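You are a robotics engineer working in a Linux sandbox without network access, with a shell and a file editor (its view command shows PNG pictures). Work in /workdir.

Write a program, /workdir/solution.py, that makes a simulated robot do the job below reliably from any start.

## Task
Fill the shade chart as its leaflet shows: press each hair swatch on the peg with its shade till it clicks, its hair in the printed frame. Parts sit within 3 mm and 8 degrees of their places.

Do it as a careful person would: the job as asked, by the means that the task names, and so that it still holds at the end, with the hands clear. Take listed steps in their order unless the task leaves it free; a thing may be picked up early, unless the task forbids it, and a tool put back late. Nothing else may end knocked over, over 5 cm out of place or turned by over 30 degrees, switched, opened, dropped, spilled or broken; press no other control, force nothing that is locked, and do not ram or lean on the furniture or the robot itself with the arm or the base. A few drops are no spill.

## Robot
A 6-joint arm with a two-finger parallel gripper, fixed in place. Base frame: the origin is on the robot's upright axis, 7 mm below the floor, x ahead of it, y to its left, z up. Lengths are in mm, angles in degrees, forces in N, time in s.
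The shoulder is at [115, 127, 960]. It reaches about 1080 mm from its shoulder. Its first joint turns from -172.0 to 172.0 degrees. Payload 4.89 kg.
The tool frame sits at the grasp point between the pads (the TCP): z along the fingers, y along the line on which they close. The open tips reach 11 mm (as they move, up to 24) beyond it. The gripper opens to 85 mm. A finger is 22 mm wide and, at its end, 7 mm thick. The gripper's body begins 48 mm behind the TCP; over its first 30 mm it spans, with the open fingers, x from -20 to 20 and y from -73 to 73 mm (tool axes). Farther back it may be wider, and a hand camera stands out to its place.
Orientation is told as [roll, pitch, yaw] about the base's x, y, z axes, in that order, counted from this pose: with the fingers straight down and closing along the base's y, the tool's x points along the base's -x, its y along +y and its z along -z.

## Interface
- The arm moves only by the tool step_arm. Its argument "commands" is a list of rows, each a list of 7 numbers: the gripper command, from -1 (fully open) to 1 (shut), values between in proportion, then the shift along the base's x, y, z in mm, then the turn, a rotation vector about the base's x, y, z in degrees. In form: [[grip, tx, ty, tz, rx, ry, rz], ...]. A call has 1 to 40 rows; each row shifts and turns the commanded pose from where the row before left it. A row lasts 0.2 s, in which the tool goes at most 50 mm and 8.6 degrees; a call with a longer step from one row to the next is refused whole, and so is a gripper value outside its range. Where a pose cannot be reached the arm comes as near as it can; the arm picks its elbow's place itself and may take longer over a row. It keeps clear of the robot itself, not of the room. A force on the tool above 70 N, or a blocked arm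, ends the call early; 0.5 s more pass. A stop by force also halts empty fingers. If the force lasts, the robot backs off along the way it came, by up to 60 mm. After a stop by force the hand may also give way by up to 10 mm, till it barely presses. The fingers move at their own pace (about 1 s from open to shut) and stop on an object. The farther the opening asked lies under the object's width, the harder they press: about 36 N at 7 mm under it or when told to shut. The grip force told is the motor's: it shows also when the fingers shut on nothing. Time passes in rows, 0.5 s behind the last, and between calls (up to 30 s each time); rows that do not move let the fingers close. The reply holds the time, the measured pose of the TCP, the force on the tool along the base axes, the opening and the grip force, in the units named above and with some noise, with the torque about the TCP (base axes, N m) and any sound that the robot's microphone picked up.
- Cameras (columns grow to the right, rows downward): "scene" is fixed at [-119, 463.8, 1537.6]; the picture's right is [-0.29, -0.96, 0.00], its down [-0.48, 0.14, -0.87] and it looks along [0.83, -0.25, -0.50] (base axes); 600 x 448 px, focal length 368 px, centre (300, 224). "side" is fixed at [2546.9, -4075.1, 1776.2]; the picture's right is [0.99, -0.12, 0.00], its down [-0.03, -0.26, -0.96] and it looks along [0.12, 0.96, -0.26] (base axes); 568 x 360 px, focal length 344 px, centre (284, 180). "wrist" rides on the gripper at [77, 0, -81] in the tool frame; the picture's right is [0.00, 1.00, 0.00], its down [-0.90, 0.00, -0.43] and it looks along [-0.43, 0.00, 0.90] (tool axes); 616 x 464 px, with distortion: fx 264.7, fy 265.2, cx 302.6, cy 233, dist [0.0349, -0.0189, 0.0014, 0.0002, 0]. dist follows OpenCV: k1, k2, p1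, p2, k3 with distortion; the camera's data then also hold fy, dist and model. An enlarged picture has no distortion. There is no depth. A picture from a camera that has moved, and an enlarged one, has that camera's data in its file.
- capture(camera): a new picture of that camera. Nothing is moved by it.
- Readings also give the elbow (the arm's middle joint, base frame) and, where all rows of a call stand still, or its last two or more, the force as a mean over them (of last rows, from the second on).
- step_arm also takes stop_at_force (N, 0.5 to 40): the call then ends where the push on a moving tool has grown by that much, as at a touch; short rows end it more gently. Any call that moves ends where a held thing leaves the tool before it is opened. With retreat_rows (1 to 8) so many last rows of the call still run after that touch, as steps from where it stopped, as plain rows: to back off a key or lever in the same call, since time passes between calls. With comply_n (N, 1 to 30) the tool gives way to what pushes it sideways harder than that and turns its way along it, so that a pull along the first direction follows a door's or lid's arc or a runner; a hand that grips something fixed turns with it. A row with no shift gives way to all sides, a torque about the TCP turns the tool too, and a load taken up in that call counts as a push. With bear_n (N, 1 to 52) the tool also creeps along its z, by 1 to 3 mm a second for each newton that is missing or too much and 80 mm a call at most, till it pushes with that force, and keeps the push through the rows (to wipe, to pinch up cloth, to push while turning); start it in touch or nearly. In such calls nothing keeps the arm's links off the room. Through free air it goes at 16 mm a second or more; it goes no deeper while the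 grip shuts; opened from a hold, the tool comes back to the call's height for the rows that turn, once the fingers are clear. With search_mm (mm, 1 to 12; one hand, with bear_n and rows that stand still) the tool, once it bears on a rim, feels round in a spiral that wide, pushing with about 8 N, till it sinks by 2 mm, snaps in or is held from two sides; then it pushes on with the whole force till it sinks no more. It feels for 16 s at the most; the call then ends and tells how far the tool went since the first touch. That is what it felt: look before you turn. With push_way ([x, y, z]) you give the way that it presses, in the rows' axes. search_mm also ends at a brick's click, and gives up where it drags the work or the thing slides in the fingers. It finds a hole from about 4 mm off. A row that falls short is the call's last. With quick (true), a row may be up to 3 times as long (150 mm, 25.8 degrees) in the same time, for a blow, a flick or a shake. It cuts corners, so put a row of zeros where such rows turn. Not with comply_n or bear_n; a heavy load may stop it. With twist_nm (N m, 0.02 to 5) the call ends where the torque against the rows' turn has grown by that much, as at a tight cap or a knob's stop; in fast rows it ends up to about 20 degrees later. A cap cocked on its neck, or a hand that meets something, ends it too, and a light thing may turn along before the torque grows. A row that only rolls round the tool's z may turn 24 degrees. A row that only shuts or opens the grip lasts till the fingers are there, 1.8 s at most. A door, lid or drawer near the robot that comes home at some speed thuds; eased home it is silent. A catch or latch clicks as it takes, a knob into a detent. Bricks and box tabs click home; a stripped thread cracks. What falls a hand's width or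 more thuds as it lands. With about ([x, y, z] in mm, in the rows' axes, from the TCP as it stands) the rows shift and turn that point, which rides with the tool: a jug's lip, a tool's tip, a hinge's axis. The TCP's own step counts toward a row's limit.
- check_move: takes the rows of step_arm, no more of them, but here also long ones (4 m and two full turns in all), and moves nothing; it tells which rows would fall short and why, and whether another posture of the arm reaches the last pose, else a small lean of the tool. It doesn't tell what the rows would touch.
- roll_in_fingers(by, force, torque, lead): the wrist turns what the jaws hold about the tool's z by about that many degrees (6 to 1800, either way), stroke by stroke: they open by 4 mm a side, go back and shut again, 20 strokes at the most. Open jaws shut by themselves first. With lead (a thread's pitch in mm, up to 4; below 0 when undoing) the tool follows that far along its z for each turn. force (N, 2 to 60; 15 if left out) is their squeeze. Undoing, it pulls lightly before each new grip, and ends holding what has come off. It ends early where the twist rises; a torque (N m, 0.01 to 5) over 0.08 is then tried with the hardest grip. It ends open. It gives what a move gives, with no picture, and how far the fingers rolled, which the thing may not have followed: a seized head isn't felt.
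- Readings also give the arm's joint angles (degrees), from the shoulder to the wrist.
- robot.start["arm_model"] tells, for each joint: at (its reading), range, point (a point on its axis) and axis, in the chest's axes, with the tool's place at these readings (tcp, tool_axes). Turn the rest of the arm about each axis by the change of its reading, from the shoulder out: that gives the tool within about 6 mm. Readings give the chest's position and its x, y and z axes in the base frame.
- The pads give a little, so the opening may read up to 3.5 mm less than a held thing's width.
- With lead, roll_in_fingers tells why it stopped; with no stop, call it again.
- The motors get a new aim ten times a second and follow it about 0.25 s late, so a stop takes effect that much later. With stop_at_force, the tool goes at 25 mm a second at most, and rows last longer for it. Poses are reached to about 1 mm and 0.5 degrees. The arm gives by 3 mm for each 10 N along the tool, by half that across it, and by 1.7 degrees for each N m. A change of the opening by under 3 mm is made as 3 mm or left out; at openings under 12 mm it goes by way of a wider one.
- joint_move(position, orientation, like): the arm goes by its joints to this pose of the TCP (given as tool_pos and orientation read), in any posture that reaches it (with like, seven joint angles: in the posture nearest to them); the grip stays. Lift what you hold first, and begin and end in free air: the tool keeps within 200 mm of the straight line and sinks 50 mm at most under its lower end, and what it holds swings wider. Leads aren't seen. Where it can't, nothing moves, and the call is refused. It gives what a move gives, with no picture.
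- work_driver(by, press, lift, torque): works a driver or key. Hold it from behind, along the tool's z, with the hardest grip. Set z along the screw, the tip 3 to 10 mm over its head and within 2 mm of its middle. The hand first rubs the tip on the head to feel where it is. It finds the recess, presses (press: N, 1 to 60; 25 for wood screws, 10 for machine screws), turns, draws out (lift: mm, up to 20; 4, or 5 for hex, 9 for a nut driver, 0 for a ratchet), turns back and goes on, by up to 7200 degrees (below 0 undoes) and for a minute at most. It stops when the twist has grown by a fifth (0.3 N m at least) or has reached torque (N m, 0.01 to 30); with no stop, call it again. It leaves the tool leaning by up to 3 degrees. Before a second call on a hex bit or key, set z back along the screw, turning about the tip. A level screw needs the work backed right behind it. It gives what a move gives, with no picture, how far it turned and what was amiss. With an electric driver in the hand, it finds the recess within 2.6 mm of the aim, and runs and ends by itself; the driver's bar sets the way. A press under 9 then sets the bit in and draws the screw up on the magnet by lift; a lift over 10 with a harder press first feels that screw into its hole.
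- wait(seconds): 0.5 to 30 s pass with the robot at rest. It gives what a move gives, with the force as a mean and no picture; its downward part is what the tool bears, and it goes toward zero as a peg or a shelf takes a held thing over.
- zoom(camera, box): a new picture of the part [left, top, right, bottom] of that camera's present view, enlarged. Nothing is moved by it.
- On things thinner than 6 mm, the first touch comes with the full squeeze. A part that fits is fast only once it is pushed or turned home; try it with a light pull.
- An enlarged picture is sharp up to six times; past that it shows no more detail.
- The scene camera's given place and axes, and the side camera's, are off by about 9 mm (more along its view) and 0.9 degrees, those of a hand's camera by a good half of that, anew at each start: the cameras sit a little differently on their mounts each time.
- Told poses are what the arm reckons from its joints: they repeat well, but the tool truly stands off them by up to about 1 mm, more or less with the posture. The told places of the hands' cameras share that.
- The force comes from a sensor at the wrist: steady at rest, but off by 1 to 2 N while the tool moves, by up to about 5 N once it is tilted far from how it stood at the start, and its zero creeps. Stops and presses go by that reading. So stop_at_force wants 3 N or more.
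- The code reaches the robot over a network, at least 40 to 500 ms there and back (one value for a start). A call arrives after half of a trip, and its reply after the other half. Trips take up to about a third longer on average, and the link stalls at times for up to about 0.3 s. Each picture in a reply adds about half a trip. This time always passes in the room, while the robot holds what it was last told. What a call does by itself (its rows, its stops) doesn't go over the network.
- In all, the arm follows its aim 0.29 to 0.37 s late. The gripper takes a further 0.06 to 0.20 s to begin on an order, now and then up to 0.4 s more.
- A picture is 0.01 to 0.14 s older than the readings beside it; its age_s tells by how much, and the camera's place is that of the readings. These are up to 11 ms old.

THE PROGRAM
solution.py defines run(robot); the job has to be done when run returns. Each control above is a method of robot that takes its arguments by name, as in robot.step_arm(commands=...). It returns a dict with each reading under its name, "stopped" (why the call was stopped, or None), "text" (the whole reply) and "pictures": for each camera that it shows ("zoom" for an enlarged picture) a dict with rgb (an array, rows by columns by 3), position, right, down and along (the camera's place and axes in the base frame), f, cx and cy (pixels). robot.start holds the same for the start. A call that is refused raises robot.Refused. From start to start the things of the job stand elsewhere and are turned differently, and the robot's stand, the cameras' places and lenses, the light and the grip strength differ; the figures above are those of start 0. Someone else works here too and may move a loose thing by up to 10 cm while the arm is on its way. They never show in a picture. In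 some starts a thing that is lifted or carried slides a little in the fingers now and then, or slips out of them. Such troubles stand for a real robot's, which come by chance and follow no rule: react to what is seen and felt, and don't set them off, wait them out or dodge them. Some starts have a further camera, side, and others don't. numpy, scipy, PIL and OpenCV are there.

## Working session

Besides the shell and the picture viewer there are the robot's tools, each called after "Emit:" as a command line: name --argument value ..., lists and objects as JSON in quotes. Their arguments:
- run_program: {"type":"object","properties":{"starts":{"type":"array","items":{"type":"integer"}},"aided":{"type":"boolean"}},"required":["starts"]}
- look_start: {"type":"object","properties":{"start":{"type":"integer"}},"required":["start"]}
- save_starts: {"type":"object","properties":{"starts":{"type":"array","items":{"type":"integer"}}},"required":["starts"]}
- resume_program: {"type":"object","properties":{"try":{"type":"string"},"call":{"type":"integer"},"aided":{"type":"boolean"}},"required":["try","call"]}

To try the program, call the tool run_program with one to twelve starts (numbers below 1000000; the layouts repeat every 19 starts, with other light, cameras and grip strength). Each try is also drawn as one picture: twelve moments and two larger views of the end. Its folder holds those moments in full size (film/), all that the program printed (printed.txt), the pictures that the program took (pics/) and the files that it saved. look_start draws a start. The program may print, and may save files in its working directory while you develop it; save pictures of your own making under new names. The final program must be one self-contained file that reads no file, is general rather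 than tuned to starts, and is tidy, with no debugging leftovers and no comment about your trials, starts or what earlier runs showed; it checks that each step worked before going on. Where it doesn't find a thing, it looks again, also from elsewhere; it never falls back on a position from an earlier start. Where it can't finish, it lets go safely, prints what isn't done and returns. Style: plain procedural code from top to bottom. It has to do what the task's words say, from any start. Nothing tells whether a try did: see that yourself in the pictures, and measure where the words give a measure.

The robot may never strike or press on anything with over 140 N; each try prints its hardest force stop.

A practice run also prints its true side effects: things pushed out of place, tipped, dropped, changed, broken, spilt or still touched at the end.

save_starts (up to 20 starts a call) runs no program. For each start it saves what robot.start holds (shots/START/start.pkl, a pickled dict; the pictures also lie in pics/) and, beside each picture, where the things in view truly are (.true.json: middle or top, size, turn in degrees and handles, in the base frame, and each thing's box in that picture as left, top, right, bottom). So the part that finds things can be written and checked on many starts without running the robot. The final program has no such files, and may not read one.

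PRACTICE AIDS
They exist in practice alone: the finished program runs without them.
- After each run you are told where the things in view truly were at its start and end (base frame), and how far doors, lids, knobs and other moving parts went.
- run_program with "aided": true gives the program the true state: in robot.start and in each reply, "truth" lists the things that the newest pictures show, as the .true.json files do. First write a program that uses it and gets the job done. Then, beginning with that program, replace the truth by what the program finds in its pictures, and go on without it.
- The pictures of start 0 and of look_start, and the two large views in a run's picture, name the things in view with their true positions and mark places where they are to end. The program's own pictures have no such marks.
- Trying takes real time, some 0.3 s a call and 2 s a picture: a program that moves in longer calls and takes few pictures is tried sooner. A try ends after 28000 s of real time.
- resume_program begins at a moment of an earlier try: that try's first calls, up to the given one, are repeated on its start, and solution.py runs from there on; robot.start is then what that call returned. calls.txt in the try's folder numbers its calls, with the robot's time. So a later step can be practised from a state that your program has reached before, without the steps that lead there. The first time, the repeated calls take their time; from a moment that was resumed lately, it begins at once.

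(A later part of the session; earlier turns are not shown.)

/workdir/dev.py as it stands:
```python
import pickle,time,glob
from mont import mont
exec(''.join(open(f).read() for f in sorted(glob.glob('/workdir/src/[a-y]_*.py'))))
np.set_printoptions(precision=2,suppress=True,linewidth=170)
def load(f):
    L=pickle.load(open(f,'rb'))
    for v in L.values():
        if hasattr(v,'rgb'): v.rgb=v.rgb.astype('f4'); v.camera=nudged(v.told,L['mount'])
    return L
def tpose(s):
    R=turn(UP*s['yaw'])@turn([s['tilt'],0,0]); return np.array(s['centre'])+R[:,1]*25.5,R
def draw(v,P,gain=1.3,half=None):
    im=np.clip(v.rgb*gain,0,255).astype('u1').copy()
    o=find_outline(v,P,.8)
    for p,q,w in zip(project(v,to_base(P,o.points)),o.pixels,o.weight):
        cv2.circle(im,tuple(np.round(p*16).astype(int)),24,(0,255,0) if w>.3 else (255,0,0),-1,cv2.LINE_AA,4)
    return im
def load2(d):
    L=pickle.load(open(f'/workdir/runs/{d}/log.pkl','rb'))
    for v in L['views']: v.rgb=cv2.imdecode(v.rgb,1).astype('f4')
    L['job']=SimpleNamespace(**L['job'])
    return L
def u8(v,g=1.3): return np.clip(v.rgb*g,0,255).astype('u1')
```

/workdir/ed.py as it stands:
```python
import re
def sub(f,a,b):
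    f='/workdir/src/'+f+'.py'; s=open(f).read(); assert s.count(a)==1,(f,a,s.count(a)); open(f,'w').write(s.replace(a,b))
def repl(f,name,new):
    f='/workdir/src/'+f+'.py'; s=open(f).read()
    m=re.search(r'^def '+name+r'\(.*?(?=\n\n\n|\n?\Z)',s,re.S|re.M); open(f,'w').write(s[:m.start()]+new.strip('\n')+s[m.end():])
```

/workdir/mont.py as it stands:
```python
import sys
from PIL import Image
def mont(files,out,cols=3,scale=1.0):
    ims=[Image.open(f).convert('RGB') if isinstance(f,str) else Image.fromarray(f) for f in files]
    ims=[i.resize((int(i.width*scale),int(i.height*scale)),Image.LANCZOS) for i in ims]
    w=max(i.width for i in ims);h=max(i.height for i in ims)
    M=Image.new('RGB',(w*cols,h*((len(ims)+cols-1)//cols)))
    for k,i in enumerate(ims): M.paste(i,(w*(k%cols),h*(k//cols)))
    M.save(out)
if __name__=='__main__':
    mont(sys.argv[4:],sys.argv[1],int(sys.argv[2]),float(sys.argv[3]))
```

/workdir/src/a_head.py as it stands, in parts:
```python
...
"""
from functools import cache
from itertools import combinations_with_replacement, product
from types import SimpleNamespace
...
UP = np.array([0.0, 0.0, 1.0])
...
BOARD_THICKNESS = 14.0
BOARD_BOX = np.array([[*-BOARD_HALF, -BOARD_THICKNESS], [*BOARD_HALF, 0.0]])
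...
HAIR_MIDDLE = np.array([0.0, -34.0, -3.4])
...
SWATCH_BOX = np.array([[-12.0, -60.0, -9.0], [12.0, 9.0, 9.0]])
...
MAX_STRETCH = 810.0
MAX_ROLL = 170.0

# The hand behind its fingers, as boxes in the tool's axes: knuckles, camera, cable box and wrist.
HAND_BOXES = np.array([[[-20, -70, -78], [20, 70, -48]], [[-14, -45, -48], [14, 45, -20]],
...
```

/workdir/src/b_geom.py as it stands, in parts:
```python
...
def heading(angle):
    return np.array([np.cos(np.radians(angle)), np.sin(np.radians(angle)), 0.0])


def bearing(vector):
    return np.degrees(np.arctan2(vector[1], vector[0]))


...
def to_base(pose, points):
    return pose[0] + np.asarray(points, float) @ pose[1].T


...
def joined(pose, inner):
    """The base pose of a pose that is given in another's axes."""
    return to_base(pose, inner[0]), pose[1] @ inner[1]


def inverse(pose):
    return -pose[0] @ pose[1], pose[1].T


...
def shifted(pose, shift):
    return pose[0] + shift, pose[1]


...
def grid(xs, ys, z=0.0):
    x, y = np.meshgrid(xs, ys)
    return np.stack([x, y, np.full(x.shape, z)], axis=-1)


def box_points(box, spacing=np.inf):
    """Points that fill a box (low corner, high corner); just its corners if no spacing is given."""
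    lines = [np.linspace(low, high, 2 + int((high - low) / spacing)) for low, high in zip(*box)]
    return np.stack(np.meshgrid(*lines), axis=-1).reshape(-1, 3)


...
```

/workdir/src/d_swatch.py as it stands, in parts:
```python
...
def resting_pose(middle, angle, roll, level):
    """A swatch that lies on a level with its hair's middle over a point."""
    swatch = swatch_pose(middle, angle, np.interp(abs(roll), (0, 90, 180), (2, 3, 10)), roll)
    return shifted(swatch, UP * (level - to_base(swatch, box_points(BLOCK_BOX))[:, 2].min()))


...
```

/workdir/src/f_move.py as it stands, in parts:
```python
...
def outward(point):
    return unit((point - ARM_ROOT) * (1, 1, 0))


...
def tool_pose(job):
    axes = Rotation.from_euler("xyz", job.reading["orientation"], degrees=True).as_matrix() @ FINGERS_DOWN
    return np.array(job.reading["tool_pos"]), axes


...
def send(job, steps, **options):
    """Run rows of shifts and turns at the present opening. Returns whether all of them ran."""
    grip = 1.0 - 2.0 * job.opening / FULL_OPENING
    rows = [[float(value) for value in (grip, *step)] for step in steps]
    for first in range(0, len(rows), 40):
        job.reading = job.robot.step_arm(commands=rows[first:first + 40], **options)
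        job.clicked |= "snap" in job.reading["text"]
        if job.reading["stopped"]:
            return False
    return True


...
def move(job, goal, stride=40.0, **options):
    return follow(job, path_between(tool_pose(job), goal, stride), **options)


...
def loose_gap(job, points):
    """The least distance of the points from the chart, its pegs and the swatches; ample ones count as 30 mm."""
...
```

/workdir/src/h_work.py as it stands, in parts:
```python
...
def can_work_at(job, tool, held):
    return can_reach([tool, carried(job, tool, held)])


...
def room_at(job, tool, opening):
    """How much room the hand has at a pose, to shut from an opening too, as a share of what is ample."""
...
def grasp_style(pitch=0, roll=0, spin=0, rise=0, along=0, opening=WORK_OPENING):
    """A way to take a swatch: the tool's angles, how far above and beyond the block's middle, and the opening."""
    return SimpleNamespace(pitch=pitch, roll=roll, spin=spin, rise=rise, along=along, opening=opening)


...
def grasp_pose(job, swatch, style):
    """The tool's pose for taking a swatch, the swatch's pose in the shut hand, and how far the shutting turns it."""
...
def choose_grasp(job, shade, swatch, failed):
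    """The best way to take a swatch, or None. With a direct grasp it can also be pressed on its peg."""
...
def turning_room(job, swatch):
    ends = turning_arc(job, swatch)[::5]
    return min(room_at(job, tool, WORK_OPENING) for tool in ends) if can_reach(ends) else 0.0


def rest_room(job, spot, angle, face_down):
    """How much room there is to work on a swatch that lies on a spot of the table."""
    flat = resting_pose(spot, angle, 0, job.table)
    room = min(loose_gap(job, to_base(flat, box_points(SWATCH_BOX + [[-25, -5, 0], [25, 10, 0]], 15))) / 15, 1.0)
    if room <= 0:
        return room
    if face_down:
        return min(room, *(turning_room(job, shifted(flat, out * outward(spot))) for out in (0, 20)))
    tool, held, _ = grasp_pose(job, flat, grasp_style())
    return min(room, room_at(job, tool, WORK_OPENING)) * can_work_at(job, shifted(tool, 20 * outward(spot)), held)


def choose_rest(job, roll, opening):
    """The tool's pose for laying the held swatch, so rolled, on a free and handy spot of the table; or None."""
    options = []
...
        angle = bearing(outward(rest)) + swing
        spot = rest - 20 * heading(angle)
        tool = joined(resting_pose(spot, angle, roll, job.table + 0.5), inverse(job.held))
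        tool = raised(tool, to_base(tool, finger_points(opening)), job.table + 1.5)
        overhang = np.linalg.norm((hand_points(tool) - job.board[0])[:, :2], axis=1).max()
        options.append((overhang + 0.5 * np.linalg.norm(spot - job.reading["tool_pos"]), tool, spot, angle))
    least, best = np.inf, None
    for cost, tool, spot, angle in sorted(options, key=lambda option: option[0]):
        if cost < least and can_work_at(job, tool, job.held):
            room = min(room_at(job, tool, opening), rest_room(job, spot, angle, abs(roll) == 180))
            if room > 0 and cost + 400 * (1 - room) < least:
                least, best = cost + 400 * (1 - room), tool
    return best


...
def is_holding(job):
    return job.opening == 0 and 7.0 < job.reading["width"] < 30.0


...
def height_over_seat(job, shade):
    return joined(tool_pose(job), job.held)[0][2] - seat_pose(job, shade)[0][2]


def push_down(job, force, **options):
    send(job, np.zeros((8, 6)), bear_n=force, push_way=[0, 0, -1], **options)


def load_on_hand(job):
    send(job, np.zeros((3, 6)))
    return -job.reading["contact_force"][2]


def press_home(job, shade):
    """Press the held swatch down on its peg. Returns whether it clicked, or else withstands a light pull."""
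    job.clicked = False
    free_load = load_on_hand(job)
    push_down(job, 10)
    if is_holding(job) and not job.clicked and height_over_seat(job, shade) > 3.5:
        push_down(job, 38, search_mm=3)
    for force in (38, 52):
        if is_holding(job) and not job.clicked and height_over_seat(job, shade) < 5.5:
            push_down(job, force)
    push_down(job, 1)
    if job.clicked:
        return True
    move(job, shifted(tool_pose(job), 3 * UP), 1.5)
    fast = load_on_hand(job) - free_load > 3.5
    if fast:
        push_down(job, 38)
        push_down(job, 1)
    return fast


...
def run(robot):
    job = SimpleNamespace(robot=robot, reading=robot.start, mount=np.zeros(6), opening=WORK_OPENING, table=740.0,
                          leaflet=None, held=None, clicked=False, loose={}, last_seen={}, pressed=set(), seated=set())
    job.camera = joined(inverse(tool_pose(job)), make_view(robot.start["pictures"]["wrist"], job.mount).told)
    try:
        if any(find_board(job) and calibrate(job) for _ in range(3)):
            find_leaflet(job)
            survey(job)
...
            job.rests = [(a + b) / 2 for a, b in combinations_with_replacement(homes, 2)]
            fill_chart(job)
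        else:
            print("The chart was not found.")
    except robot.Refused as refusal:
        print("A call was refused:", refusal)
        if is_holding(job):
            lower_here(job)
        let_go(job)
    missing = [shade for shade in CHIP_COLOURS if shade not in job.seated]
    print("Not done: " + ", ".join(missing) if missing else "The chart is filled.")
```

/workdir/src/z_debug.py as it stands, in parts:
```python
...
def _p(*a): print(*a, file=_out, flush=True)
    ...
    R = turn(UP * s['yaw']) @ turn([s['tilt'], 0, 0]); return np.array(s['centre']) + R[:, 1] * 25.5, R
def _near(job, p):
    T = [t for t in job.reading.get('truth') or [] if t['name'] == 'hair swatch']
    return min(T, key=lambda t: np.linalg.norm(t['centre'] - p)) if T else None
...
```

Emit:
run_program --starts '[20,21,23,24,25,26,27,28,29,30,31,32]' --aided true

```text
start 20: the program ran to its end; ended at 491 s after 269 calls; force stops 0; side effects: none; picture: runs/019_start20/film.png
truly, at the start (base frame, mm): shade chart board middle [434.0, 782.0, 757.0], turned -3.0 degrees; hair swatch middle [707.0, 696.0, 755.0], turned 61.0 degrees; hair swatch middle [163.0, 886.0, 755.0], turned -45.0 degrees; hair swatch middle [557.0, 604.0, 755.0], turned 45.0 degrees; hair swatch middle [231.0, 661.0, 755.0], turned -129.0 degrees; hair swatch middle [347.0, 634.0, 755.0], turned 76.0 degrees; hair swatch middle [479.0, 579.0, 755.0], turned 172.0 degrees; hair swatch middle [152.0, 787.0, 755.0], turned 123.0 degrees; hair swatch middle [153.0, 630.0, 755.0], turned -29.0 degrees; hair swatch middle [293.0, 574.0, 755.0], turned 59.0 degrees
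truly, at the end (base frame, mm): shade chart board middle [434.0, 782.0, 757.0], turned -3.0 degrees; hair swatch middle [336.0, 824.0, 770.0], turned -3.0 degrees; hair swatch middle [386.0, 821.0, 770.0], turned -3.0 degrees; hair swatch middle [436.0, 819.0, 770.0], turned -3.0 degrees; hair swatch middle [486.0, 816.0, 770.0], turned -3.0 degrees; hair swatch middle [536.0, 813.0, 770.0], turned -3.0 degrees; hair swatch middle [331.0, 728.0, 770.0], turned -3.0 degrees; hair swatch middle [381.0, 726.0, 770.0], turned -3.0 degrees; hair swatch middle [431.0, 723.0, 770.0], turned -3.0 degrees; hair swatch middle [481.0, 720.0, 770.0], turned -3.0 degrees; hair swatch middle [530.0, 717.0, 770.0], turned -4.0 degrees; shade chart leaflet middle [438.0, 1022.0, 879.0], turned -1.0 degrees
The chart is filled.

start 21: the program ran to its end; ended at 420 s after 272 calls; force stops 3, the hardest at 100 N; side effects: none; picture: runs/019_start21/film.png
truly, at the start (base frame, mm): shade chart board middle [331.0, 675.0, 756.0], turned 2.0 degrees; hair swatch middle [723.0, 647.0, 754.0], turned 179.0 degrees; hair swatch middle [116.0, 807.0, 754.0], turned 27.0 degrees; hair swatch middle [331.0, 491.0, 754.0], turned -72.0 degrees; hair swatch middle [101.0, 520.0, 754.0], turned -128.0 degrees; hair swatch middle [571.0, 649.0, 754.0], turned 85.0 degrees; hair swatch middle [506.0, 500.0, 754.0], turned 56.0 degrees; hair swatch middle [76.0, 673.0, 754.0], turned -95.0 degrees; hair swatch middle [166.0, 606.0, 754.0], turned -4.0 degrees; hair swatch middle [631.0, 567.0, 754.0], turned 68.0 degrees; hair swatch middle [221.0, 478.0, 754.0], turned -19.0 degrees
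truly, at the end (base frame, mm): shade chart board middle [331.0, 676.0, 756.0], turned 2.0 degrees; hair swatch middle [230.0, 709.0, 768.0], turned 2.0 degrees; hair swatch middle [280.0, 711.0, 768.0], turned 1.0 degrees; hair swatch middle [330.0, 712.0, 768.0], turned 2.0 degrees; hair swatch middle [380.0, 714.0, 769.0], turned 2.0 degrees; hair swatch middle [430.0, 715.0, 768.0], turned 1.0 degrees; hair swatch middle [233.0, 613.0, 769.0], turned 2.0 degrees; hair swatch middle [283.0, 615.0, 768.0], turned 2.0 degrees; hair swatch middle [333.0, 616.0, 768.0], turned 1.0 degrees; hair swatch middle [383.0, 618.0, 768.0], turned 1.0 degrees; hair swatch middle [433.0, 619.0, 769.0], turned 2.0 degrees; shade chart leaflet middle [395.0, 930.0, 878.0], turned 3.0 degrees
The chart is filled.

start 23: the program ran to its end; ended at 410 s after 254 calls; force stops 0; side effects: none; picture: runs/019_start23/film.png
truly, at the start (base frame, mm): shade chart board middle [272.0, 767.0, 747.0], turned -5.0 degrees; hair swatch middle [557.0, 749.0, 745.0], turned -87.0 degrees; hair swatch middle [39.0, 608.0, 745.0], turned -95.0 degrees; hair swatch middle [562.0, 817.0, 745.0], turned -131.0 degrees; hair swatch middle [63.0, 756.0, 745.0], turned -101.0 degrees; hair swatch middle [599.0, 605.0, 745.0], turned -178.0 degrees; hair swatch middle [375.0, 569.0, 745.0], turned -138.0 degrees; hair swatch middle [-30.0, 770.0, 745.0], turned -5.0 degrees; hair swatch middle [-23.0, 962.0, 745.0], turned -173.0 degrees; hair swatch middle [465.0, 807.0, 745.0], turned 147.0 degrees; hair swatch middle [265.0, 590.0, 745.0], turned 118.0 degrees
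truly, at the end (base frame, mm): shade chart board middle [272.0, 767.0, 747.0], turned -5.0 degrees; hair swatch middle [176.0, 813.0, 760.0], turned -6.0 degrees; hair swatch middle [226.0, 808.0, 760.0], turned -6.0 degrees; hair swatch middle [275.0, 803.0, 760.0], turned -6.0 degrees; hair swatch middle [325.0, 799.0, 760.0], turned -6.0 degrees; hair swatch middle [375.0, 794.0, 760.0], turned -6.0 degrees; hair swatch middle [167.0, 717.0, 760.0], turned -6.0 degrees; hair swatch middle [216.0, 712.0, 760.0], turned -6.0 degrees; hair swatch middle [267.0, 708.0, 760.0], turned -5.0 degrees; hair swatch middle [316.0, 703.0, 760.0], turned -5.0 degrees; hair swatch middle [366.0, 698.0, 760.0], turned -6.0 degrees; shade chart leaflet middle [256.0, 1016.0, 869.0], turned 2.0 degrees
The chart is filled.

start 24: the program ran to its end; ended at 397 s after 237 calls; force stops 1, the hardest at 70 N; side effects: none; picture: runs/019_start24/film.png
truly, at the start (base frame, mm): shade chart board middle [635.0, 360.0, 741.0], turned -42.0 degrees; hair swatch middle [674.0, 133.0, 739.0], turned -53.0 degrees; hair swatch middle [452.0, 539.0, 739.0], turned 136.0 degrees; hair swatch middle [756.0, 65.0, 739.0], turned -162.0 degrees; hair swatch middle [596.0, 161.0, 739.0], turned -20.0 degrees; hair swatch middle [919.0, 235.0, 739.0], turned 152.0 degrees; hair swatch middle [741.0, 187.0, 739.0], turned -159.0 degrees; hair swatch middle [392.0, 318.0, 739.0], turned 48.0 degrees; hair swatch middle [402.0, 443.0, 739.0], turned -100.0 degrees; hair swatch middle [518.0, 218.0, 739.0], turned -6.0 degrees; hair swatch middle [547.0, 578.0, 739.0], turned -95.0 degrees
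truly, at the end (base frame, mm): shade chart board middle [634.0, 360.0, 741.0], turned -42.0 degrees; hair swatch middle [584.0, 454.0, 753.0], turned -43.0 degrees; hair swatch middle [621.0, 421.0, 753.0], turned -43.0 degrees; hair swatch middle [658.0, 387.0, 753.0], turned -43.0 degrees; hair swatch middle [695.0, 354.0, 753.0], turned -43.0 degrees; hair swatch middle [732.0, 321.0, 753.0], turned -43.0 degrees; hair swatch middle [520.0, 383.0, 754.0], turned -43.0 degrees; hair swatch middle [557.0, 350.0, 753.0], turned -44.0 degrees; hair swatch middle [594.0, 316.0, 753.0], turned -43.0 degrees; hair swatch middle [631.0, 283.0, 753.0], turned -43.0 degrees; hair swatch middle [668.0, 249.0, 754.0], turned -43.0 degrees; shade chart leaflet middle [809.0, 537.0, 863.0], turned -44.0 degrees
The chart is filled.

start 25: the program ran to its end; ended at 414 s after 253 calls; force stops 0; side effects: none; picture: runs/019_start25/film.png
truly, at the start (base frame, mm): shade chart board middle [287.0, 769.0, 761.0], turned 8.0 degrees; hair swatch middle [492.0, 744.0, 759.0], turned -179.0 degrees; hair swatch middle [15.0, 986.0, 759.0], turned -171.0 degrees; hair swatch middle [564.0, 850.0, 759.0], turned 173.0 degrees; hair swatch middle [72.0, 853.0, 759.0], turned 121.0 degrees; hair swatch middle [247.0, 573.0, 759.0], turned -12.0 degrees; hair swatch middle [405.0, 561.0, 759.0], turned -111.0 degrees; hair swatch middle [18.0, 604.0, 759.0], turned 164.0 degrees; hair swatch middle [103.0, 764.0, 759.0], turned -2.0 degrees; hair swatch middle [510.0, 620.0, 759.0], turned 167.0 degrees; hair swatch middle [42.0, 709.0, 759.0], turned 14.0 degrees
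truly, at the end (base frame, mm): shade chart board middle [288.0, 769.0, 761.0], turned 7.0 degrees; hair swatch middle [184.0, 792.0, 773.0], turned 7.0 degrees; hair swatch middle [234.0, 798.0, 773.0], turned 7.0 degrees; hair swatch middle [283.0, 805.0, 773.0], turned 7.0 degrees; hair swatch middle [333.0, 811.0, 773.0], turned 7.0 degrees; hair swatch middle [382.0, 818.0, 773.0], turned 8.0 degrees; hair swatch middle [197.0, 696.0, 773.0], turned 7.0 degrees; hair swatch middle [246.0, 703.0, 773.0], turned 7.0 degrees; hair swatch middle [296.0, 710.0, 773.0], turned 7.0 degrees; hair swatch middle [345.0, 716.0, 773.0], turned 7.0 degrees; hair swatch middle [395.0, 723.0, 773.0], turned 7.0 degrees; shade chart leaflet middle [313.0, 1019.0, 883.0], turned -2.0 degrees
The chart is filled.

start 26: the program ran to its end; ended at 419 s after 284 calls; force stops 0; side effects: none; picture: runs/019_start26/film.png
truly, at the start (base frame, mm): shade chart board middle [623.0, 299.0, 750.0], turned -45.0 degrees; hair swatch middle [835.0, 205.0, 748.0], turned 51.0 degrees; hair swatch middle [496.0, 436.0, 748.0], turned -60.0 degrees; hair swatch middle [578.0, 61.0, 748.0], turned -119.0 degrees; hair swatch middle [384.0, 290.0, 748.0], turned -59.0 degrees; hair swatch middle [928.0, 167.0, 748.0], turned -1.0 degrees; hair swatch middle [809.0, 87.0, 748.0], turned 155.0 degrees; hair swatch middle [564.0, 599.0, 748.0], turned 67.0 degrees; hair swatch middle [428.0, 379.0, 748.0], turned -16.0 degrees; hair swatch middle [668.0, 82.0, 748.0], turned 90.0 degrees; hair swatch middle [456.0, 500.0, 748.0], turned -174.0 degrees
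truly, at the end (base frame, mm): shade chart board middle [623.0, 299.0, 750.0], turned -45.0 degrees; hair swatch middle [579.0, 396.0, 762.0], turned -45.0 degrees; hair swatch middle [614.0, 361.0, 762.0], turned -45.0 degrees; hair swatch middle [649.0, 325.0, 762.0], turned -45.0 degrees; hair swatch middle [685.0, 290.0, 762.0], turned -45.0 degrees; hair swatch middle [720.0, 254.0, 762.0], turned -44.0 degrees; hair swatch middle [511.0, 328.0, 762.0], turned -45.0 degrees; hair swatch middle [546.0, 293.0, 762.0], turned -45.0 degrees; hair swatch middle [582.0, 257.0, 762.0], turned -45.0 degrees; hair swatch middle [617.0, 222.0, 762.0], turned -44.0 degrees; hair swatch middle [652.0, 187.0, 762.0], turned -45.0 degrees; shade chart leaflet middle [825.0, 441.0, 872.0], turned -46.0 degrees
The chart is filled.

start 27: the program ran to its end; ended at 367 s after 253 calls; force stops 1, the hardest at 87 N; side effects: none; picture: runs/019_start27/film.png
truly, at the start (base frame, mm): shade chart board middle [337.0, 626.0, 754.0], turned -7.0 degrees; hair swatch middle [533.0, 695.0, 752.0], turned 17.0 degrees; hair swatch middle [128.0, 741.0, 752.0], turned -112.0 degrees; hair swatch middle [651.0, 680.0, 752.0], turned 73.0 degrees; hair swatch middle [157.0, 643.0, 752.0], turned 164.0 degrees; hair swatch middle [661.0, 791.0, 752.0], turned -70.0 degrees; hair swatch middle [309.0, 460.0, 752.0], turned -62.0 degrees; hair swatch middle [120.0, 495.0, 752.0], turned -26.0 degrees; hair swatch middle [82.0, 832.0, 752.0], turned -77.0 degrees; hair swatch middle [552.0, 488.0, 752.0], turned -7.0 degrees; hair swatch middle [65.0, 607.0, 752.0], turned -89.0 degrees
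truly, at the end (base frame, mm): shade chart board middle [337.0, 626.0, 754.0], turned -7.0 degrees; hair swatch middle [242.0, 675.0, 766.0], turned -7.0 degrees; hair swatch middle [292.0, 669.0, 766.0], turned -7.0 degrees; hair swatch middle [342.0, 663.0, 766.0], turned -7.0 degrees; hair swatch middle [391.0, 657.0, 766.0], turned -6.0 degrees; hair swatch middle [441.0, 650.0, 766.0], turned -7.0 degrees; hair swatch middle [230.0, 580.0, 766.0], turned -7.0 degrees; hair swatch middle [280.0, 574.0, 766.0], turned -7.0 degrees; hair swatch middle [330.0, 567.0, 766.0], turned -7.0 degrees; hair swatch middle [379.0, 561.0, 766.0], turned -7.0 degrees; hair swatch middle [429.0, 555.0, 766.0], turned -7.0 degrees; shade chart leaflet middle [355.0, 891.0, 876.0], turned -5.0 degrees
The chart is filled.

start 28: the program ran to its end; ended at 482 s after 257 calls; force stops 0; side effects: none; picture: runs/019_start28/film.png
truly, at the start (base frame, mm): shade chart board middle [298.0, 736.0, 742.0], turned 1.0 degrees; hair swatch middle [512.0, 665.0, 739.0], turned 103.0 degrees; hair swatch middle [43.0, 806.0, 739.0], turned 175.0 degrees; hair swatch middle [559.0, 901.0, 739.0], turned -15.0 degrees; hair swatch middle [209.0, 526.0, 739.0], turned -165.0 degrees; hair swatch middle [590.0, 612.0, 739.0], turned 110.0 degrees; hair swatch middle [298.0, 550.0, 739.0], turned 82.0 degrees; hair swatch middle [96.0, 612.0, 739.0], turned -104.0 degrees; hair swatch middle [502.0, 562.0, 739.0], turned -71.0 degrees; hair swatch middle [135.0, 525.0, 739.0], turned 121.0 degrees
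truly, at the end (base frame, mm): shade chart board middle [298.0, 737.0, 742.0], turned 1.0 degrees; hair swatch middle [197.0, 771.0, 754.0], turned 1.0 degrees; hair swatch middle [247.0, 772.0, 754.0], turned 2.0 degrees; hair swatch middle [297.0, 774.0, 754.0], turned 1.0 degrees; hair swatch middle [347.0, 775.0, 754.0], turned 1.0 degrees; hair swatch middle [397.0, 776.0, 754.0], turned 1.0 degrees; hair swatch middle [199.0, 675.0, 754.0], turned 1.0 degrees; hair swatch middle [249.0, 676.0, 754.0], turned 1.0 degrees; hair swatch middle [299.0, 678.0, 754.0], turned 1.0 degrees; hair swatch middle [349.0, 679.0, 754.0], turned 1.0 degrees; hair swatch middle [399.0, 680.0, 754.0], turned 1.0 degrees; shade chart leaflet middle [258.0, 983.0, 863.0], turned 6.0 degrees
The chart is filled.

start 29: the program ran to its end; ended at 402 s after 258 calls; force stops 0; side effects: none; picture: runs/019_start29/film.png
truly, at the start (base frame, mm): shade chart board middle [688.0, 359.0, 750.0], turned -46.0 degrees; hair swatch middle [845.0, 183.0, 748.0], turned 15.0 degrees; hair swatch middle [581.0, 646.0, 748.0], turned 158.0 degrees; hair swatch middle [1000.0, 333.0, 748.0], turned -42.0 degrees; hair swatch middle [480.0, 272.0, 748.0], turned 47.0 degrees; hair swatch middle [766.0, 35.0, 748.0], turned 38.0 degrees; hair swatch middle [775.0, 140.0, 748.0], turned 87.0 degrees; hair swatch middle [533.0, 563.0, 748.0], turned 65.0 degrees; hair swatch middle [458.0, 487.0, 748.0], turned -3.0 degrees; hair swatch middle [996.0, 211.0, 748.0], turned -39.0 degrees; hair swatch middle [393.0, 334.0, 748.0], turned 36.0 degrees
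truly, at the end (base frame, mm): shade chart board middle [688.0, 359.0, 750.0], turned -46.0 degrees; hair swatch middle [645.0, 456.0, 762.0], turned -45.0 degrees; hair swatch middle [680.0, 420.0, 762.0], turned -45.0 degrees; hair swatch middle [715.0, 385.0, 762.0], turned -45.0 degrees; hair swatch middle [749.0, 349.0, 762.0], turned -46.0 degrees; hair swatch middle [784.0, 313.0, 762.0], turned -45.0 degrees; hair swatch middle [576.0, 390.0, 762.0], turned -46.0 degrees; hair swatch middle [611.0, 354.0, 762.0], turned -46.0 degrees; hair swatch middle [646.0, 318.0, 762.0], turned -45.0 degrees; hair swatch middle [680.0, 282.0, 762.0], turned -46.0 degrees; hair swatch middle [716.0, 246.0, 762.0], turned -45.0 degrees; shade chart leaflet middle [853.0, 543.0, 872.0], turned -42.0 degrees
The chart is filled.

start 30: the program ran to its end; ended at 459 s after 281 calls; force stops 0; side effects: none; picture: runs/019_start30/film.png
truly, at the start (base frame, mm): shade chart board middle [246.0, 675.0, 750.0], turned 96.0 degrees; hair swatch middle [440.0, 737.0, 747.0], turned -17.0 degrees; hair swatch middle [-17.0, 754.0, 747.0], turned -162.0 degrees; hair swatch middle [583.0, 816.0, 747.0], turned 40.0 degrees; hair swatch middle [76.0, 598.0, 747.0], turned 96.0 degrees; hair swatch middle [445.0, 841.0, 747.0], turned -52.0 degrees; hair swatch middle [567.0, 673.0, 747.0], turned 175.0 degrees; hair swatch middle [-31.0, 629.0, 747.0], turned -161.0 degrees; hair swatch middle [62.0, 762.0, 747.0], turned 31.0 degrees; hair swatch middle [500.0, 763.0, 747.0], turned 15.0 degrees; hair swatch middle [14.0, 524.0, 747.0], turned 16.0 degrees
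truly, at the end (base frame, mm): shade chart board middle [246.0, 675.0, 750.0], turned 96.0 degrees; hair swatch middle [220.0, 572.0, 762.0], turned 96.0 degrees; hair swatch middle [215.0, 621.0, 762.0], turned 96.0 degrees; hair swatch middle [210.0, 671.0, 762.0], turned 96.0 degrees; hair swatch middle [204.0, 721.0, 762.0], turned 96.0 degrees; hair swatch middle [199.0, 771.0, 762.0], turned 96.0 degrees; hair swatch middle [316.0, 582.0, 762.0], turned 96.0 degrees; hair swatch middle [310.0, 632.0, 762.0], turned 96.0 degrees; hair swatch middle [305.0, 681.0, 762.0], turned 96.0 degrees; hair swatch middle [300.0, 731.0, 762.0], turned 96.0 degrees; hair swatch middle [294.0, 781.0, 762.0], turned 96.0 degrees; shade chart leaflet middle [212.0, 984.0, 871.0], turned 5.0 degrees
The chart is filled.

start 31: the program ran to its end; ended at 1282 s after 606 calls; force stops 0; side effects: none; picture: runs/019_start31/film.png
truly, at the start (base frame, mm): shade chart board middle [390.0, 766.0, 752.0], turned -8.0 degrees; hair swatch middle [658.0, 825.0, 749.0], turned 172.0 degrees; hair swatch middle [153.0, 971.0, 749.0], turned 69.0 degrees; hair swatch middle [485.0, 575.0, 749.0], turned -99.0 degrees; hair swatch middle [262.0, 586.0, 749.0], turned 58.0 degrees; hair swatch middle [349.0, 586.0, 749.0], turned -94.0 degrees; hair swatch middle [681.0, 665.0, 749.0], turned 131.0 degrees; hair swatch middle [165.0, 797.0, 749.0], turned 177.0 degrees; hair swatch middle [182.0, 686.0, 749.0], turned 155.0 degrees; hair swatch middle [583.0, 679.0, 749.0], turned -172.0 degrees; hair swatch middle [184.0, 888.0, 749.0], turned -10.0 degrees
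truly, at the end (base frame, mm): shade chart board middle [390.0, 766.0, 752.0], turned -8.0 degrees; hair swatch middle [296.0, 816.0, 764.0], turned -8.0 degrees; hair swatch middle [345.0, 809.0, 764.0], turned -8.0 degrees; hair swatch middle [395.0, 802.0, 764.0], turned -8.0 degrees; hair swatch middle [444.0, 795.0, 764.0], turned -8.0 degrees; hair swatch middle [494.0, 788.0, 764.0], turned -8.0 degrees; hair swatch middle [283.0, 721.0, 764.0], turned -8.0 degrees; hair swatch middle [332.0, 714.0, 764.0], turned -8.0 degrees; hair swatch middle [381.0, 707.0, 764.0], turned -8.0 degrees; hair swatch middle [431.0, 700.0, 764.0], turned -8.0 degrees; hair swatch middle [481.0, 693.0, 764.0], turned -8.0 degrees; shade chart leaflet middle [439.0, 998.0, 873.0], turned -6.0 degrees
The chart is filled.

start 32: the program ran to its end; ended at 427 s after 265 calls; force stops 0; side effects: none; picture: runs/019_start32/film.png
truly, at the start (base frame, mm): shade chart board middle [284.0, 585.0, 755.0], turned 92.0 degrees; hair swatch middle [488.0, 718.0, 753.0], turned -170.0 degrees; hair swatch middle [47.0, 556.0, 753.0], turned 140.0 degrees; hair swatch middle [537.0, 650.0, 753.0], turned 88.0 degrees; hair swatch middle [135.0, 589.0, 753.0], turned -2.0 degrees; hair swatch middle [525.0, 551.0, 753.0], turned -56.0 degrees; hair swatch middle [92.0, 778.0, 753.0], turned -132.0 degrees; hair swatch middle [361.0, 760.0, 753.0], turned -105.0 degrees; hair swatch middle [80.0, 663.0, 753.0], turned -110.0 degrees
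truly, at the end (base frame, mm): shade chart board middle [284.0, 585.0, 755.0], turned 92.0 degrees; hair swatch middle [251.0, 484.0, 768.0], turned 91.0 degrees; hair swatch middle [249.0, 534.0, 768.0], turned 91.0 degrees; hair swatch middle [248.0, 583.0, 768.0], turned 91.0 degrees; hair swatch middle [246.0, 633.0, 768.0], turned 91.0 degrees; hair swatch middle [245.0, 684.0, 768.0], turned 92.0 degrees; hair swatch middle [347.0, 487.0, 768.0], turned 92.0 degrees; hair swatch middle [345.0, 536.0, 768.0], turned 91.0 degrees; hair swatch middle [344.0, 586.0, 768.0], turned 92.0 degrees; hair swatch middle [342.0, 637.0, 768.0], turned 92.0 degrees; hair swatch middle [341.0, 686.0, 768.0], turned 92.0 degrees; shade chart leaflet middle [224.0, 928.0, 877.0], turned 0.0 degrees
The chart is filled.
```

```bash
cd /workdir && python3 story.py 019 2; for d in runs/019*; do echo -n "$(grep -c 'heard: snap' $d/out.txt)/$(grep -c 'first touch' $d/out.txt) "; done; grep -h "\* call" runs/019*/out.txt | grep -oE "\['.*\]$|\[\".*\]$" | sed -E 's/-?[0-9.]+/N/g' | sort | uniq -c | sort -rn | cut -c1-200
```

```text
== runs/019_start20
1N OK G(pi-12 ro-5 ri1.5) rest I29(100/84 r-0 d2 h9) G(ri1.5 D) ok
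9G OK G(pi12 ri4.5 D) TAKE-FAIL42 I49(100/96 r0 d2 h9) G(pi12 ri4.5 D) ok
== runs/019_start21
9G OK G(ri1.5 D) PRESSFAIL rest I51(100/100 r-1 d2 h9) G(pi-3 ri1.5 D) ok
== runs/019_start23
6C OK G(ro10 ri1.5) rest I38(98/95 r-0 d2 h9) G(ri1.5 D) ok
== runs/019_start24
== runs/019_start25
6C OK G(pi-15 ri1.5) rest I38(100/93 r-0 d2 h9) G(ri1.5 D) ok
== runs/019_start26
MINT OK G(ri1.5 D) BRING_TO_PEG-FAIL53 LIFT-FAIL53 I56(99/88 r1 d1 h23) G(pi-6 ri8 D) ok
5V OK G(ri1.5 D) LIFT-FAIL65 LIFT-FAIL65 I68(100/97 r-1 d1 h9) G(ri1.5 D) ok
BLUE OK G(sp8 ri1.5 D) BRING_TO_PEG-FAIL73 LIFT-FAIL73 I76(100/100 r-0 d2 h9) G(ri1.5 D) ok
== runs/019_start27
10P OK G(pi24 ro5 sp8 ri1.5) rest I47(99/94 r1 d2 h9) G(ri1.5 D) ok
== runs/019_start28
6C OK G(pi36 ri1.5 al-10) rest I41(100/96 r0 d2 h9) G(ri1.5 D) ok
== runs/019_start29
6C OK G(pi36 al-34) rest I42(99/95 r0 d2 h9) G(ri1.5 D) ok
== runs/019_start30
5N OK G(ri1.5 D) TAKE-FAIL38 I44(100/96 r-1 d2 h9) G(ri1.5 D) ok
6C OK G(ro-15 ri1.5) rest I52(99/96 r1 d2 h9) G(ri1.5 D) ok
== runs/019_start31
1N FAILED G(pi-24 ri1.5) NOREST I32(100/96 r-0 d2 h9) G(pi-24 ri1.5) NOREST I36(100/96 r-0 d2 h9) G(pi-24 ri1.5) NOREST I40(100/95 r-0 d2 h9) G(pi-24 ri1.5) NOREST I44(100/94 r-0 d2 h9) G(pi-24 ri1.5) NOREST I48(100/94 r-0 d2 h9) G(pi-24 ri1.5) NOREST I52(100/95 r-0 d2 h9) G(pi-24 ri1.5) NOREST I56(100/97 r-0 d2 h9) G(pi-24 ri1.5) NOREST I60(100/96 r-0 d2 h9) G(pi-24 ri1.5) NOREST I64(100/95 r-0 d2 h9) G(pi-24 ri1.5) NOREST
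5N FAILED G(pi6 ro-15 ri1.5) NOREST I69(95/97 r-1 d2 h9) G(pi6 ro-15 ri1.5) NOREST I73(94/97 r-2 d2 h9) G(pi6 ro-15 ri1.5) NOREST I77(99/96 r-1 d2 h8) G(pi6 ro-15 ri1.5) NOREST I81(98/99 r-1 d2 h9) G(pi6 ro-15 ri1.5) NOREST I85(97/97 r-1 d2 h9) G(pi3 ro-15 ri10.5) TAKE-FAIL86 I91(100/96 r-1 d2 h9) G(ro-20 ri1.5 al10) NOREST I95(99/96 r-1 d2 h9) G(pi-3 ro-20 ri1.5 al10) NOREST I99(100/96 r-1 d2 h9) G(pi-3 ro-20 ri1.5 al10) NOREST I103(100/95 r-1 d2 h9) G(pi-3 ro-20 ri1.5 al10) NOREST
1N OK I149(100/95 r-0 d2 h9) G(pi-24 ri1.5) rest I153(100/78 r0 d2 h8) G(ri1.5 D) ok
5N OK I160(100/97 r-1 d2 h9) G(pi-6 ro-20 ri1.5) rest I164(100/97 r-1 d2 h9) G(ri1.5 D) ok
== runs/019_start32
BLUE OK G(pi-24 ri1.5) rest I68(100/98 r0 d2 h10) G(ri1.5 D) ok
11/1 13/0 10/0 11/8 10/2 10/0 12/1 10/1 10/1 10/0 10/0 10/1     261 ['stops so far: N, the hardest at N N']
     90 ['heard: snap']
     21 ["stopped in row N: the force on the tool changed by as much as was asked; the commanded pose now lies on the row's line, as far along as the tool got"]
     18 ['heard: snap', 'stops so far: N, the hardest at N N']
     11 ['the tool went since the first touch: [N, N, N]', 'heard: snap', 'stopped in row N: it sank and bears again, or is held from two sides; the commanded pose is now the measured one']
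      6 ['heard: pop', 'stops so far: N, the hardest at N N']
      4 ['the tool went since the first touch: [N, N, N]', 'heard: snap', 'stops so far: N, the hardest at N N', 'stopped in row N: it sank and bears again, or is held from two sides; the commanded po
      4 ['stopped in row N: the held thing left the tool; the commanded pose is now the measured one']
      4 ['heard: snap', 'stops so far: N, the hardest at N N', 'stopped in row N: the force on the tool passed its limit at N N (the readings are from after the stop); the commanded pose is now the me
      2 ['heard: pop']
      1 ['stops so far: N, the hardest at N N', 'stopped in row N: the force on the tool passed its limit at N N (the readings are from after the stop); the commanded pose is now the measured one']
```

```bash
cd /workdir && for s in 21 24 27; do echo == $s; grep -hE "heard|passed its|press_home" runs/019_start$s/out.txt | sed -E "s/'stops so far[^']*',? ?//; s/\(the readings.*//; s/, 'stopped in row 8: it sank.*//; s/^ +//; s/ \[0.0s\]//" | grep -B2 -A2 -E "pop|passed" | cut -c1-200; done
```

```text
== 21
* call 98 145.7 [329.1, 737.7, 785.4] [-0.2, 1.6, 91.8] [-4.9, -8.9, 35.9] 24.1 32.8 ['heard: snap']
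press_home  6C -> True
* call 116 176.6 [379.6, 739.6, 783.9] [-0.1, 1.9, 91.3] [-1.0, -2.1, 3.8] 24.1 32.5 ['stopped in row 8: the force on the tool passed its limit at 100 N 
press_home  9G -> False
* call 146 244.0 [379.3, 740.6, 784.6] [0.0, 4.2, 91.5] [-2.2, -4.8, 2.4] 24.1 33.1 ['heard: snap', 'stopped in row 6: the force on the tool passed its limit at 77 N 
* call 147 246.4 [379.6, 741.0, 784.6] [-0.1, 4.3, 91.7] [0.1, -0.4, 2.7] 24.1 32.8 ['heard: pop', ]
press_home  9G -> True
* call 148 247.5 [379.5, 741.1, 784.0] [0.0, 4.3, 91.7] [0.6, 0.3, 1.2] 31.9 0.0 ['heard: snap', ]
--
press_home  10P -> True
* call 181 297.1 [232.4, 639.1, 784.0] [-0.1, 1.5, 91.9] [-0.6, -11.2, 35.3] 24.1 32.7 ['heard: snap', ]
* call 182 299.5 [232.4, 639.2, 784.1] [0.0, 2.0, 91.9] [-0.4, -1.1, 2.5] 24.1 32.5 ['heard: pop', ]
press_home  MINT -> True
* call 183 300.8 [232.3, 639.2, 783.5] [0.0, 2.0, 91.9] [-0.1, -0.5, 0.9] 31.9 0.0 ['heard: snap', ]
* call 199 326.5 [282.5, 641.0, 784.3] [0.0, 1.7, 91.7] [-7.2, -8.3, 36.2] 24.1 33.5 ['heard: snap', ]
press_home  7R -> True
* call 217 351.2 [332.3, 643.3, 784.2] [-0.1, 1.8, 91.4] [-2.1, -2.8, -0.3] 24.1 32.6 ['heard: snap', 'stopped in row 8: the force on the tool passed its limit at 83 N 
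press_home  5V -> True
* call 235 379.3 [382.2, 644.5, 784.0] [-0.1, 1.8, 91.8] [-6.6, -5.4, 36.3] 24.1 33.2 ['heard: snap', ]
press_home  BLUE -> True
* call 253 405.3 [432.6, 645.4, 783.8] [-0.1, 1.4, 91.9] [-2.9, -6.6, 36.1] 24.1 32.9 ['heard: snap', ]
* call 254 407.7 [432.3, 645.1, 784.0] [0.2, 1.9, 91.9] [0.1, -0.2, 0.5] 24.1 32.5 ['heard: pop', ]
press_home  PINK -> True
* call 255 409.0 [432.4, 645.1, 784.0] [0.2, 1.9, 91.9] [0.4, -0.2, 0.0] 31.9 0.0 ['heard: snap', ]
== 24
* call 128 225.8 [749.7, 338.8, 771.8] [-0.6, 1.4, 46.8] [-1.3, 0.4, 3.7] 23.9 31.7 ['the tool went since the first touch: [-1.1, 0.3, -5.7]', 'heard: snap'
press_home  10P -> True
* call 146 257.5 [536.7, 401.9, 768.5] [0.0, 1.9, 47.1] [-3.6, -1.5, 3.0] 23.9 32.0 ['heard: snap', 'stopped in row 8: the force on the tool passed its limit at 70 N 
press_home  MINT -> True
* call 164 289.1 [573.2, 367.9, 771.1] [-0.9, 1.6, 46.7] [1.5, 0.2, 0.9] 23.9 31.4 ['the tool went since the first touch: [-0.9, 0.1, -5.4]', 'heard: snap'
--
press_home  BLUE -> True
* call 218 379.4 [686.8, 269.0, 768.4] [0.0, 1.7, 47.2] [-12.3, -3.3, 34.0] 23.9 31.6 ['heard: snap', ]
* call 219 381.8 [686.8, 269.1, 768.5] [0.1, 1.9, 47.3] [-1.4, -0.4, 2.9] 23.9 31.7 ['heard: pop', ]
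press_home  PINK -> True
* call 220 383.1 [686.7, 269.1, 767.7] [0.1, 1.8, 47.3] [-0.8, -0.2, 1.5] 32.0 0.0 ['heard: snap', ]
== 27
* call 74 104.6 [294.8, 694.4, 783.0] [-0.1, 1.7, 83.3] [-4.1, -9.0, 36.1] 24.0 36.0 ['heard: snap']
press_home  5N -> True
* call 92 132.4 [344.5, 688.5, 781.4] [0.0, 1.4, 83.2] [-2.2, -1.3, 2.3] 24.0 37.3 ['heard: snap', 'stopped in row 8: the force on the tool passed its limit at 87 N 
* call 93 134.7 [345.0, 688.7, 781.4] [0.0, 1.4, 83.1] [0.1, -0.2, -0.8] 24.0 36.5 ['heard: pop', ]
press_home  6C -> True
* call 94 136.5 [345.0, 688.7, 781.4] [0.0, 1.4, 83.1] [0.6, -0.3, -0.6] 32.0 0.1 ['heard: snap', ]
--
press_home  5V -> True
* call 216 327.7 [382.5, 587.5, 781.3] [0.0, 1.6, 83.2] [-6.8, -10.4, 41.2] 24.0 36.8 ['heard: snap', ]
* call 217 330.0 [382.3, 587.6, 781.4] [-0.2, 2.1, 83.2] [0.8, -1.4, 1.7] 24.0 36.6 ['heard: pop', ]
press_home  BLUE -> True
* call 218 331.1 [382.5, 587.0, 781.0] [-0.1, 2.1, 83.2] [0.6, -0.9, -0.9] 32.0 0.2 ['heard: snap', ]
```

```bash
cd /workdir && python3 - <<'EOF'
from ed import *
repl('h_work','push_down','''
def push_down(job, depth, force):
    """Go slowly down until the push has grown to a force; the arm then eases off by itself."""
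    if move(job, shifted(tool_pose(job), -depth * UP), 2, stop_at_force=force):
        move(job, shifted(tool_pose(job), UP * max(job.reading["contact_force"][2], 0) * ARM_GIVE), 2)
''')
sub('a_head','MAX_ROLL = 170.0\n','MAX_ROLL = 170.0\nARM_GIVE = 0.3\n')
repl('h_work','press_home','''
def press_home(job, shade):
    """Press the held swatch down on its peg. Returns whether it clicked, or else withstands a light pull."""
    job.clicked = False
    free_load = load_on_hand(job)
    push_down(job, height_over_seat(job, shade) + 8, 9)
    if is_holding(job) and not job.clicked and height_over_seat(job, shade) > 3.5:
        send(job, np.zeros((8, 6)), bear_n=15, search_mm=3, push_way=[0, 0, -1])
    for force in (28, 40):
        if is_holding(job) and not job.clicked and height_over_seat(job, shade) < 5.5:
            push_down(job, 28, force)
    if job.clicked:
        return True
    move(job, shifted(tool_pose(job), 3 * UP), 1.5)
    fast = load_on_hand(job) - free_load > 3.5
    if fast:
        push_down(job, 28, 28)
    return fast
''')
sub('f_move','''        job.clicked |= "snap" in job.reading["text"]
''','''        for sound in re.findall(r"\\b(snap|pop)\\b", job.reading["text"]):
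            job.clicked = sound == "snap"
''')
sub('a_head','from functools','import re\nfrom functools')
sub('z_debug','def _near(','''_push = push_down
def push_down(job, depth, force):
    z = job.reading['tool_pos'][2]; _push(job, depth, force); _p('    PUSH', force, round(job.reading['tool_pos'][2] - z, 1), job.reading['contact_force'], str(job.reading['stopped'])[:30])
def _near(''')
EOF
cat > t15.py <<'EOF'
from dev import *
L=load2('019_start31'); V=L['views']; J=L['job']; E=L['ev']
J.loose={r:a[1] for name,st,n,a,r in E if name=='hair_shade' and st[0]=='survey' and r and V[n].f>700}
J.seated=set(); J.board=V[28].board
for sh in ('1N','5N'):
    sw=J.loose.pop(sh); t=time.time(); st=choose_grasp(J,sh,sw,[]); tool,J.held,_=grasp_pose(J,sw,st); J.reading={'tool_pos':tool[0]}
    print(vars(st),time.time()-t); R=[]
    for rest, swing in product(J.rests, range(-180, 180, 20)):
        angle = bearing(outward(rest)) + swing; spot = rest - 20 * heading(angle)
        tool = joined(resting_pose(spot, angle, 0, J.table + 0.5), inverse(J.held)); flat=resting_pose(spot, angle, 0, J.table)
        R.append((can_work_at(J,tool,J.held),room_at(J,tool,32),rest_room(J,spot,angle,False),loose_gap(J, to_base(flat, box_points(SWATCH_BOX + [[-25, -5, 0], [25, 10, 0]], 15)))))
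    R=np.array(R); print(len(R),(R>0).sum(0),(R>0).all(1).sum(),choose_rest(J,0,32)); J.loose[sh]=sw
print({k:v[0].round() for k,v in J.loose.items()})
EOF
python3 t15.py
```

```text
{'pitch': -24, 'roll': 0, 'spin': 0, 'rise': 1.5, 'along': 0, 'opening': 36, 'direct': np.False_} 0.8236982822418213
990 [737 192   0  48] 0 None
{'pitch': 6, 'roll': -15, 'spin': 0, 'rise': 1.5, 'along': 0, 'opening': 36, 'direct': False} 1.545104742050171
990 [804 208   0  35] 0 None
{'9G': array([240., 599., 750.]), '10P': array([374., 583., 750.]), '7R': array([164., 772., 750.]), 'PINK': array([188., 912., 750.]), '5V': array([172., 663., 750.]), '6C': array([510., 570., 750.]), 'MINT': array([662., 647., 750.]), 'BLUE': array([586., 654., 750.]), '1N': array([655., 799., 750.]), '5N': array([130., 980., 750.])}
```

```bash
cd /workdir && python3 - <<'EOF'
from ed import *
sub('h_work','''    room = min(loose_gap(job, to_base(flat, box_points(SWATCH_BOX + [[-25, -5, 0], [25, 10, 0]], 15))) / 15, 1.0)
''','''    room = (loose_gap(job, to_base(flat, box_points(SWATCH_BOX, 12))) - 8) / 22
''')
sub('h_work','''def rest_room(''','''def table_spots(job):
    """Points of the table that lie between the chart and the swatches, and so safely within its edges."""
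    middles = [to_base(swatch, SWATCH_BOX.mean(axis=0)) for swatch in job.loose.values()]
    hull = cv2.convexHull(np.float32([*middles, *to_base(job.board, box_points(BOARD_BOX))])[:, :2].copy())
    points = to_base(job.board, grid(*[np.arange(-400.0, 401.0, 25.0)] * 2, -BOARD_THICKNESS)).reshape(-1, 3)
    return [point for point in points if cv2.pointPolygonTest(hull, point[:2], True) > -10]


def rest_room(''')
sub('h_work','''    options = []
    for rest, swing in product(job.rests, range(-180, 180, 20)):''','''    options = []
    free = [spot for spot in job.spots if loose_gap(job, spot[None]) > 20]
    for rest, swing in product(free, range(-180, 180, 20)):''')
sub('h_work','''            homes = [to_base(swatch, SWATCH_BOX.mean(axis=0)) for swatch in job.loose.values()]
            job.rests = [(a + b) / 2 for a, b in combinations_with_replacement(homes, 2)]
''','''            job.spots = table_spots(job)
''')
sub('a_head','combinations_with_replacement, ','')
EOF
cat > t15.py <<'EOF'
from dev import *
import os
for d in sorted(glob.glob('runs/019*')):
  L=load2(os.path.basename(d)); V=L['views']; J=L['job']; E=L['ev']
  J.loose={r:a[1] for name,st,n,a,r in E if name=='hair_shade' and st[0]=='survey' and r and V[n].f>700}
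  J.seated=set(); J.spots=table_spots(J); o=[]
  for sh in ('1N','5N'):
    sw=J.loose.pop(sh); st=choose_grasp(J,sh,sw,[]); tool,J.held,_=grasp_pose(J,sw,st); J.reading={'tool_pos':tool[0]}
    t=time.time(); r=choose_rest(J,0,32); P=joined(r,J.held); m=to_base(P,HAIR_MIDDLE)
    o.append(f"{room_at(J,r,32):.1f}/{rest_room(J,m,bearing(P[1][:,1]),False):.1f} {time.time()-t:.1f}s")
    sw2=resting_pose(to_base(sw,HAIR_MIDDLE),0,180,J.table); J.held=grasp_pose(J,sw2,grasp_style())[1]; t=time.time(); r=choose_rest(J,-180,32)
    if r: P=joined(r,J.held); o.append(f"turn {turning_room(J,P):.1f} {time.time()-t:.1f}s")
    else: o.append('NOTURN')
    sw2=resting_pose(to_base(sw,HAIR_MIDDLE),0,90,J.table); J.held=grasp_pose(J,sw2,grasp_style(rise=10))[1]; t=time.time(); r=choose_rest(J,42,26)
    o.append(f"tip {room_at(J,r,26):.1f} {time.time()-t:.1f}s" if r else 'NOTIP')
    J.loose[sh]=sw
  print(d[9:],len(J.spots),o)
EOF
python3 t15.py
```

```text
start20 269 ['1.0/1.0 0.5s', 'turn 0.6 6.1s', 'tip 0.7 0.8s', '1.0/1.0 0.5s', 'turn 0.9 4.0s', 'tip 0.7 0.9s']
start21 281 ['1.0/1.0 0.5s', 'turn 1.0 4.5s', 'tip 0.5 1.7s', '1.0/1.0 0.5s', 'turn 0.9 4.0s', 'tip 0.7 0.9s']
start23 313 ['1.0/1.0 0.7s', 'turn 1.0 5.3s', 'tip 0.7 1.2s', '1.0/1.0 0.6s', 'turn 1.0 1.5s', 'tip 0.7 1.6s']
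start24 259 ['1.0/1.0 0.5s', 'turn 1.0 4.1s', 'tip 0.7 1.5s', '1.0/1.0 0.5s', 'turn 1.0 3.5s', 'tip 0.7 0.9s']
start25 312 ['1.0/1.0 0.6s', 'turn 0.9 5.6s', 'tip 0.7 1.2s', '1.0/1.0 1.5s', 'turn 1.0 3.8s', 'tip 0.7 2.6s']
start26 284 ['1.0/1.0 0.6s', 'turn 0.9 6.9s', 'tip 0.6 2.1s', '1.0/0.9 0.9s', 'turn 0.6 6.0s', 'tip 0.7 1.9s']
start27 318 ['1.0/1.0 1.2s', 'turn 1.0 4.6s', 'tip 0.7 2.4s', '1.0/1.0 0.7s', 'turn 1.0 6.5s', 'tip 0.7 1.8s']
start28 283 ['1.0/1.0 0.7s', 'turn 0.9 8.1s', 'tip 0.7 1.3s', '1.0/1.0 0.5s', 'turn 0.9 4.3s', 'tip 0.7 0.9s']
start29 353 ['1.0/1.0 0.9s', 'turn 1.0 3.7s', 'tip 0.7 2.0s', '1.0/1.0 1.3s', 'turn 1.0 4.7s', 'tip 0.7 3.3s']
start30 258 ['1.0/1.0 0.5s', 'turn 1.0 2.3s', 'tip 0.7 1.3s', '1.0/1.0 0.6s', 'turn 1.0 3.0s', 'tip 0.7 0.9s']
start31 256 ['1.0/0.2 1.7s', 'turn 0.6 2.1s', 'tip 0.2 1.7s', '1.0/0.8 0.6s', 'turn 0.5 2.1s', 'tip 0.2 1.5s']
start32 334 ['1.0/1.0 0.8s', 'turn 1.0 2.4s', 'tip 0.7 2.6s', '1.0/1.0 0.7s', 'turn 1.0 1.3s', 'tip 0.7 2.3s']
```

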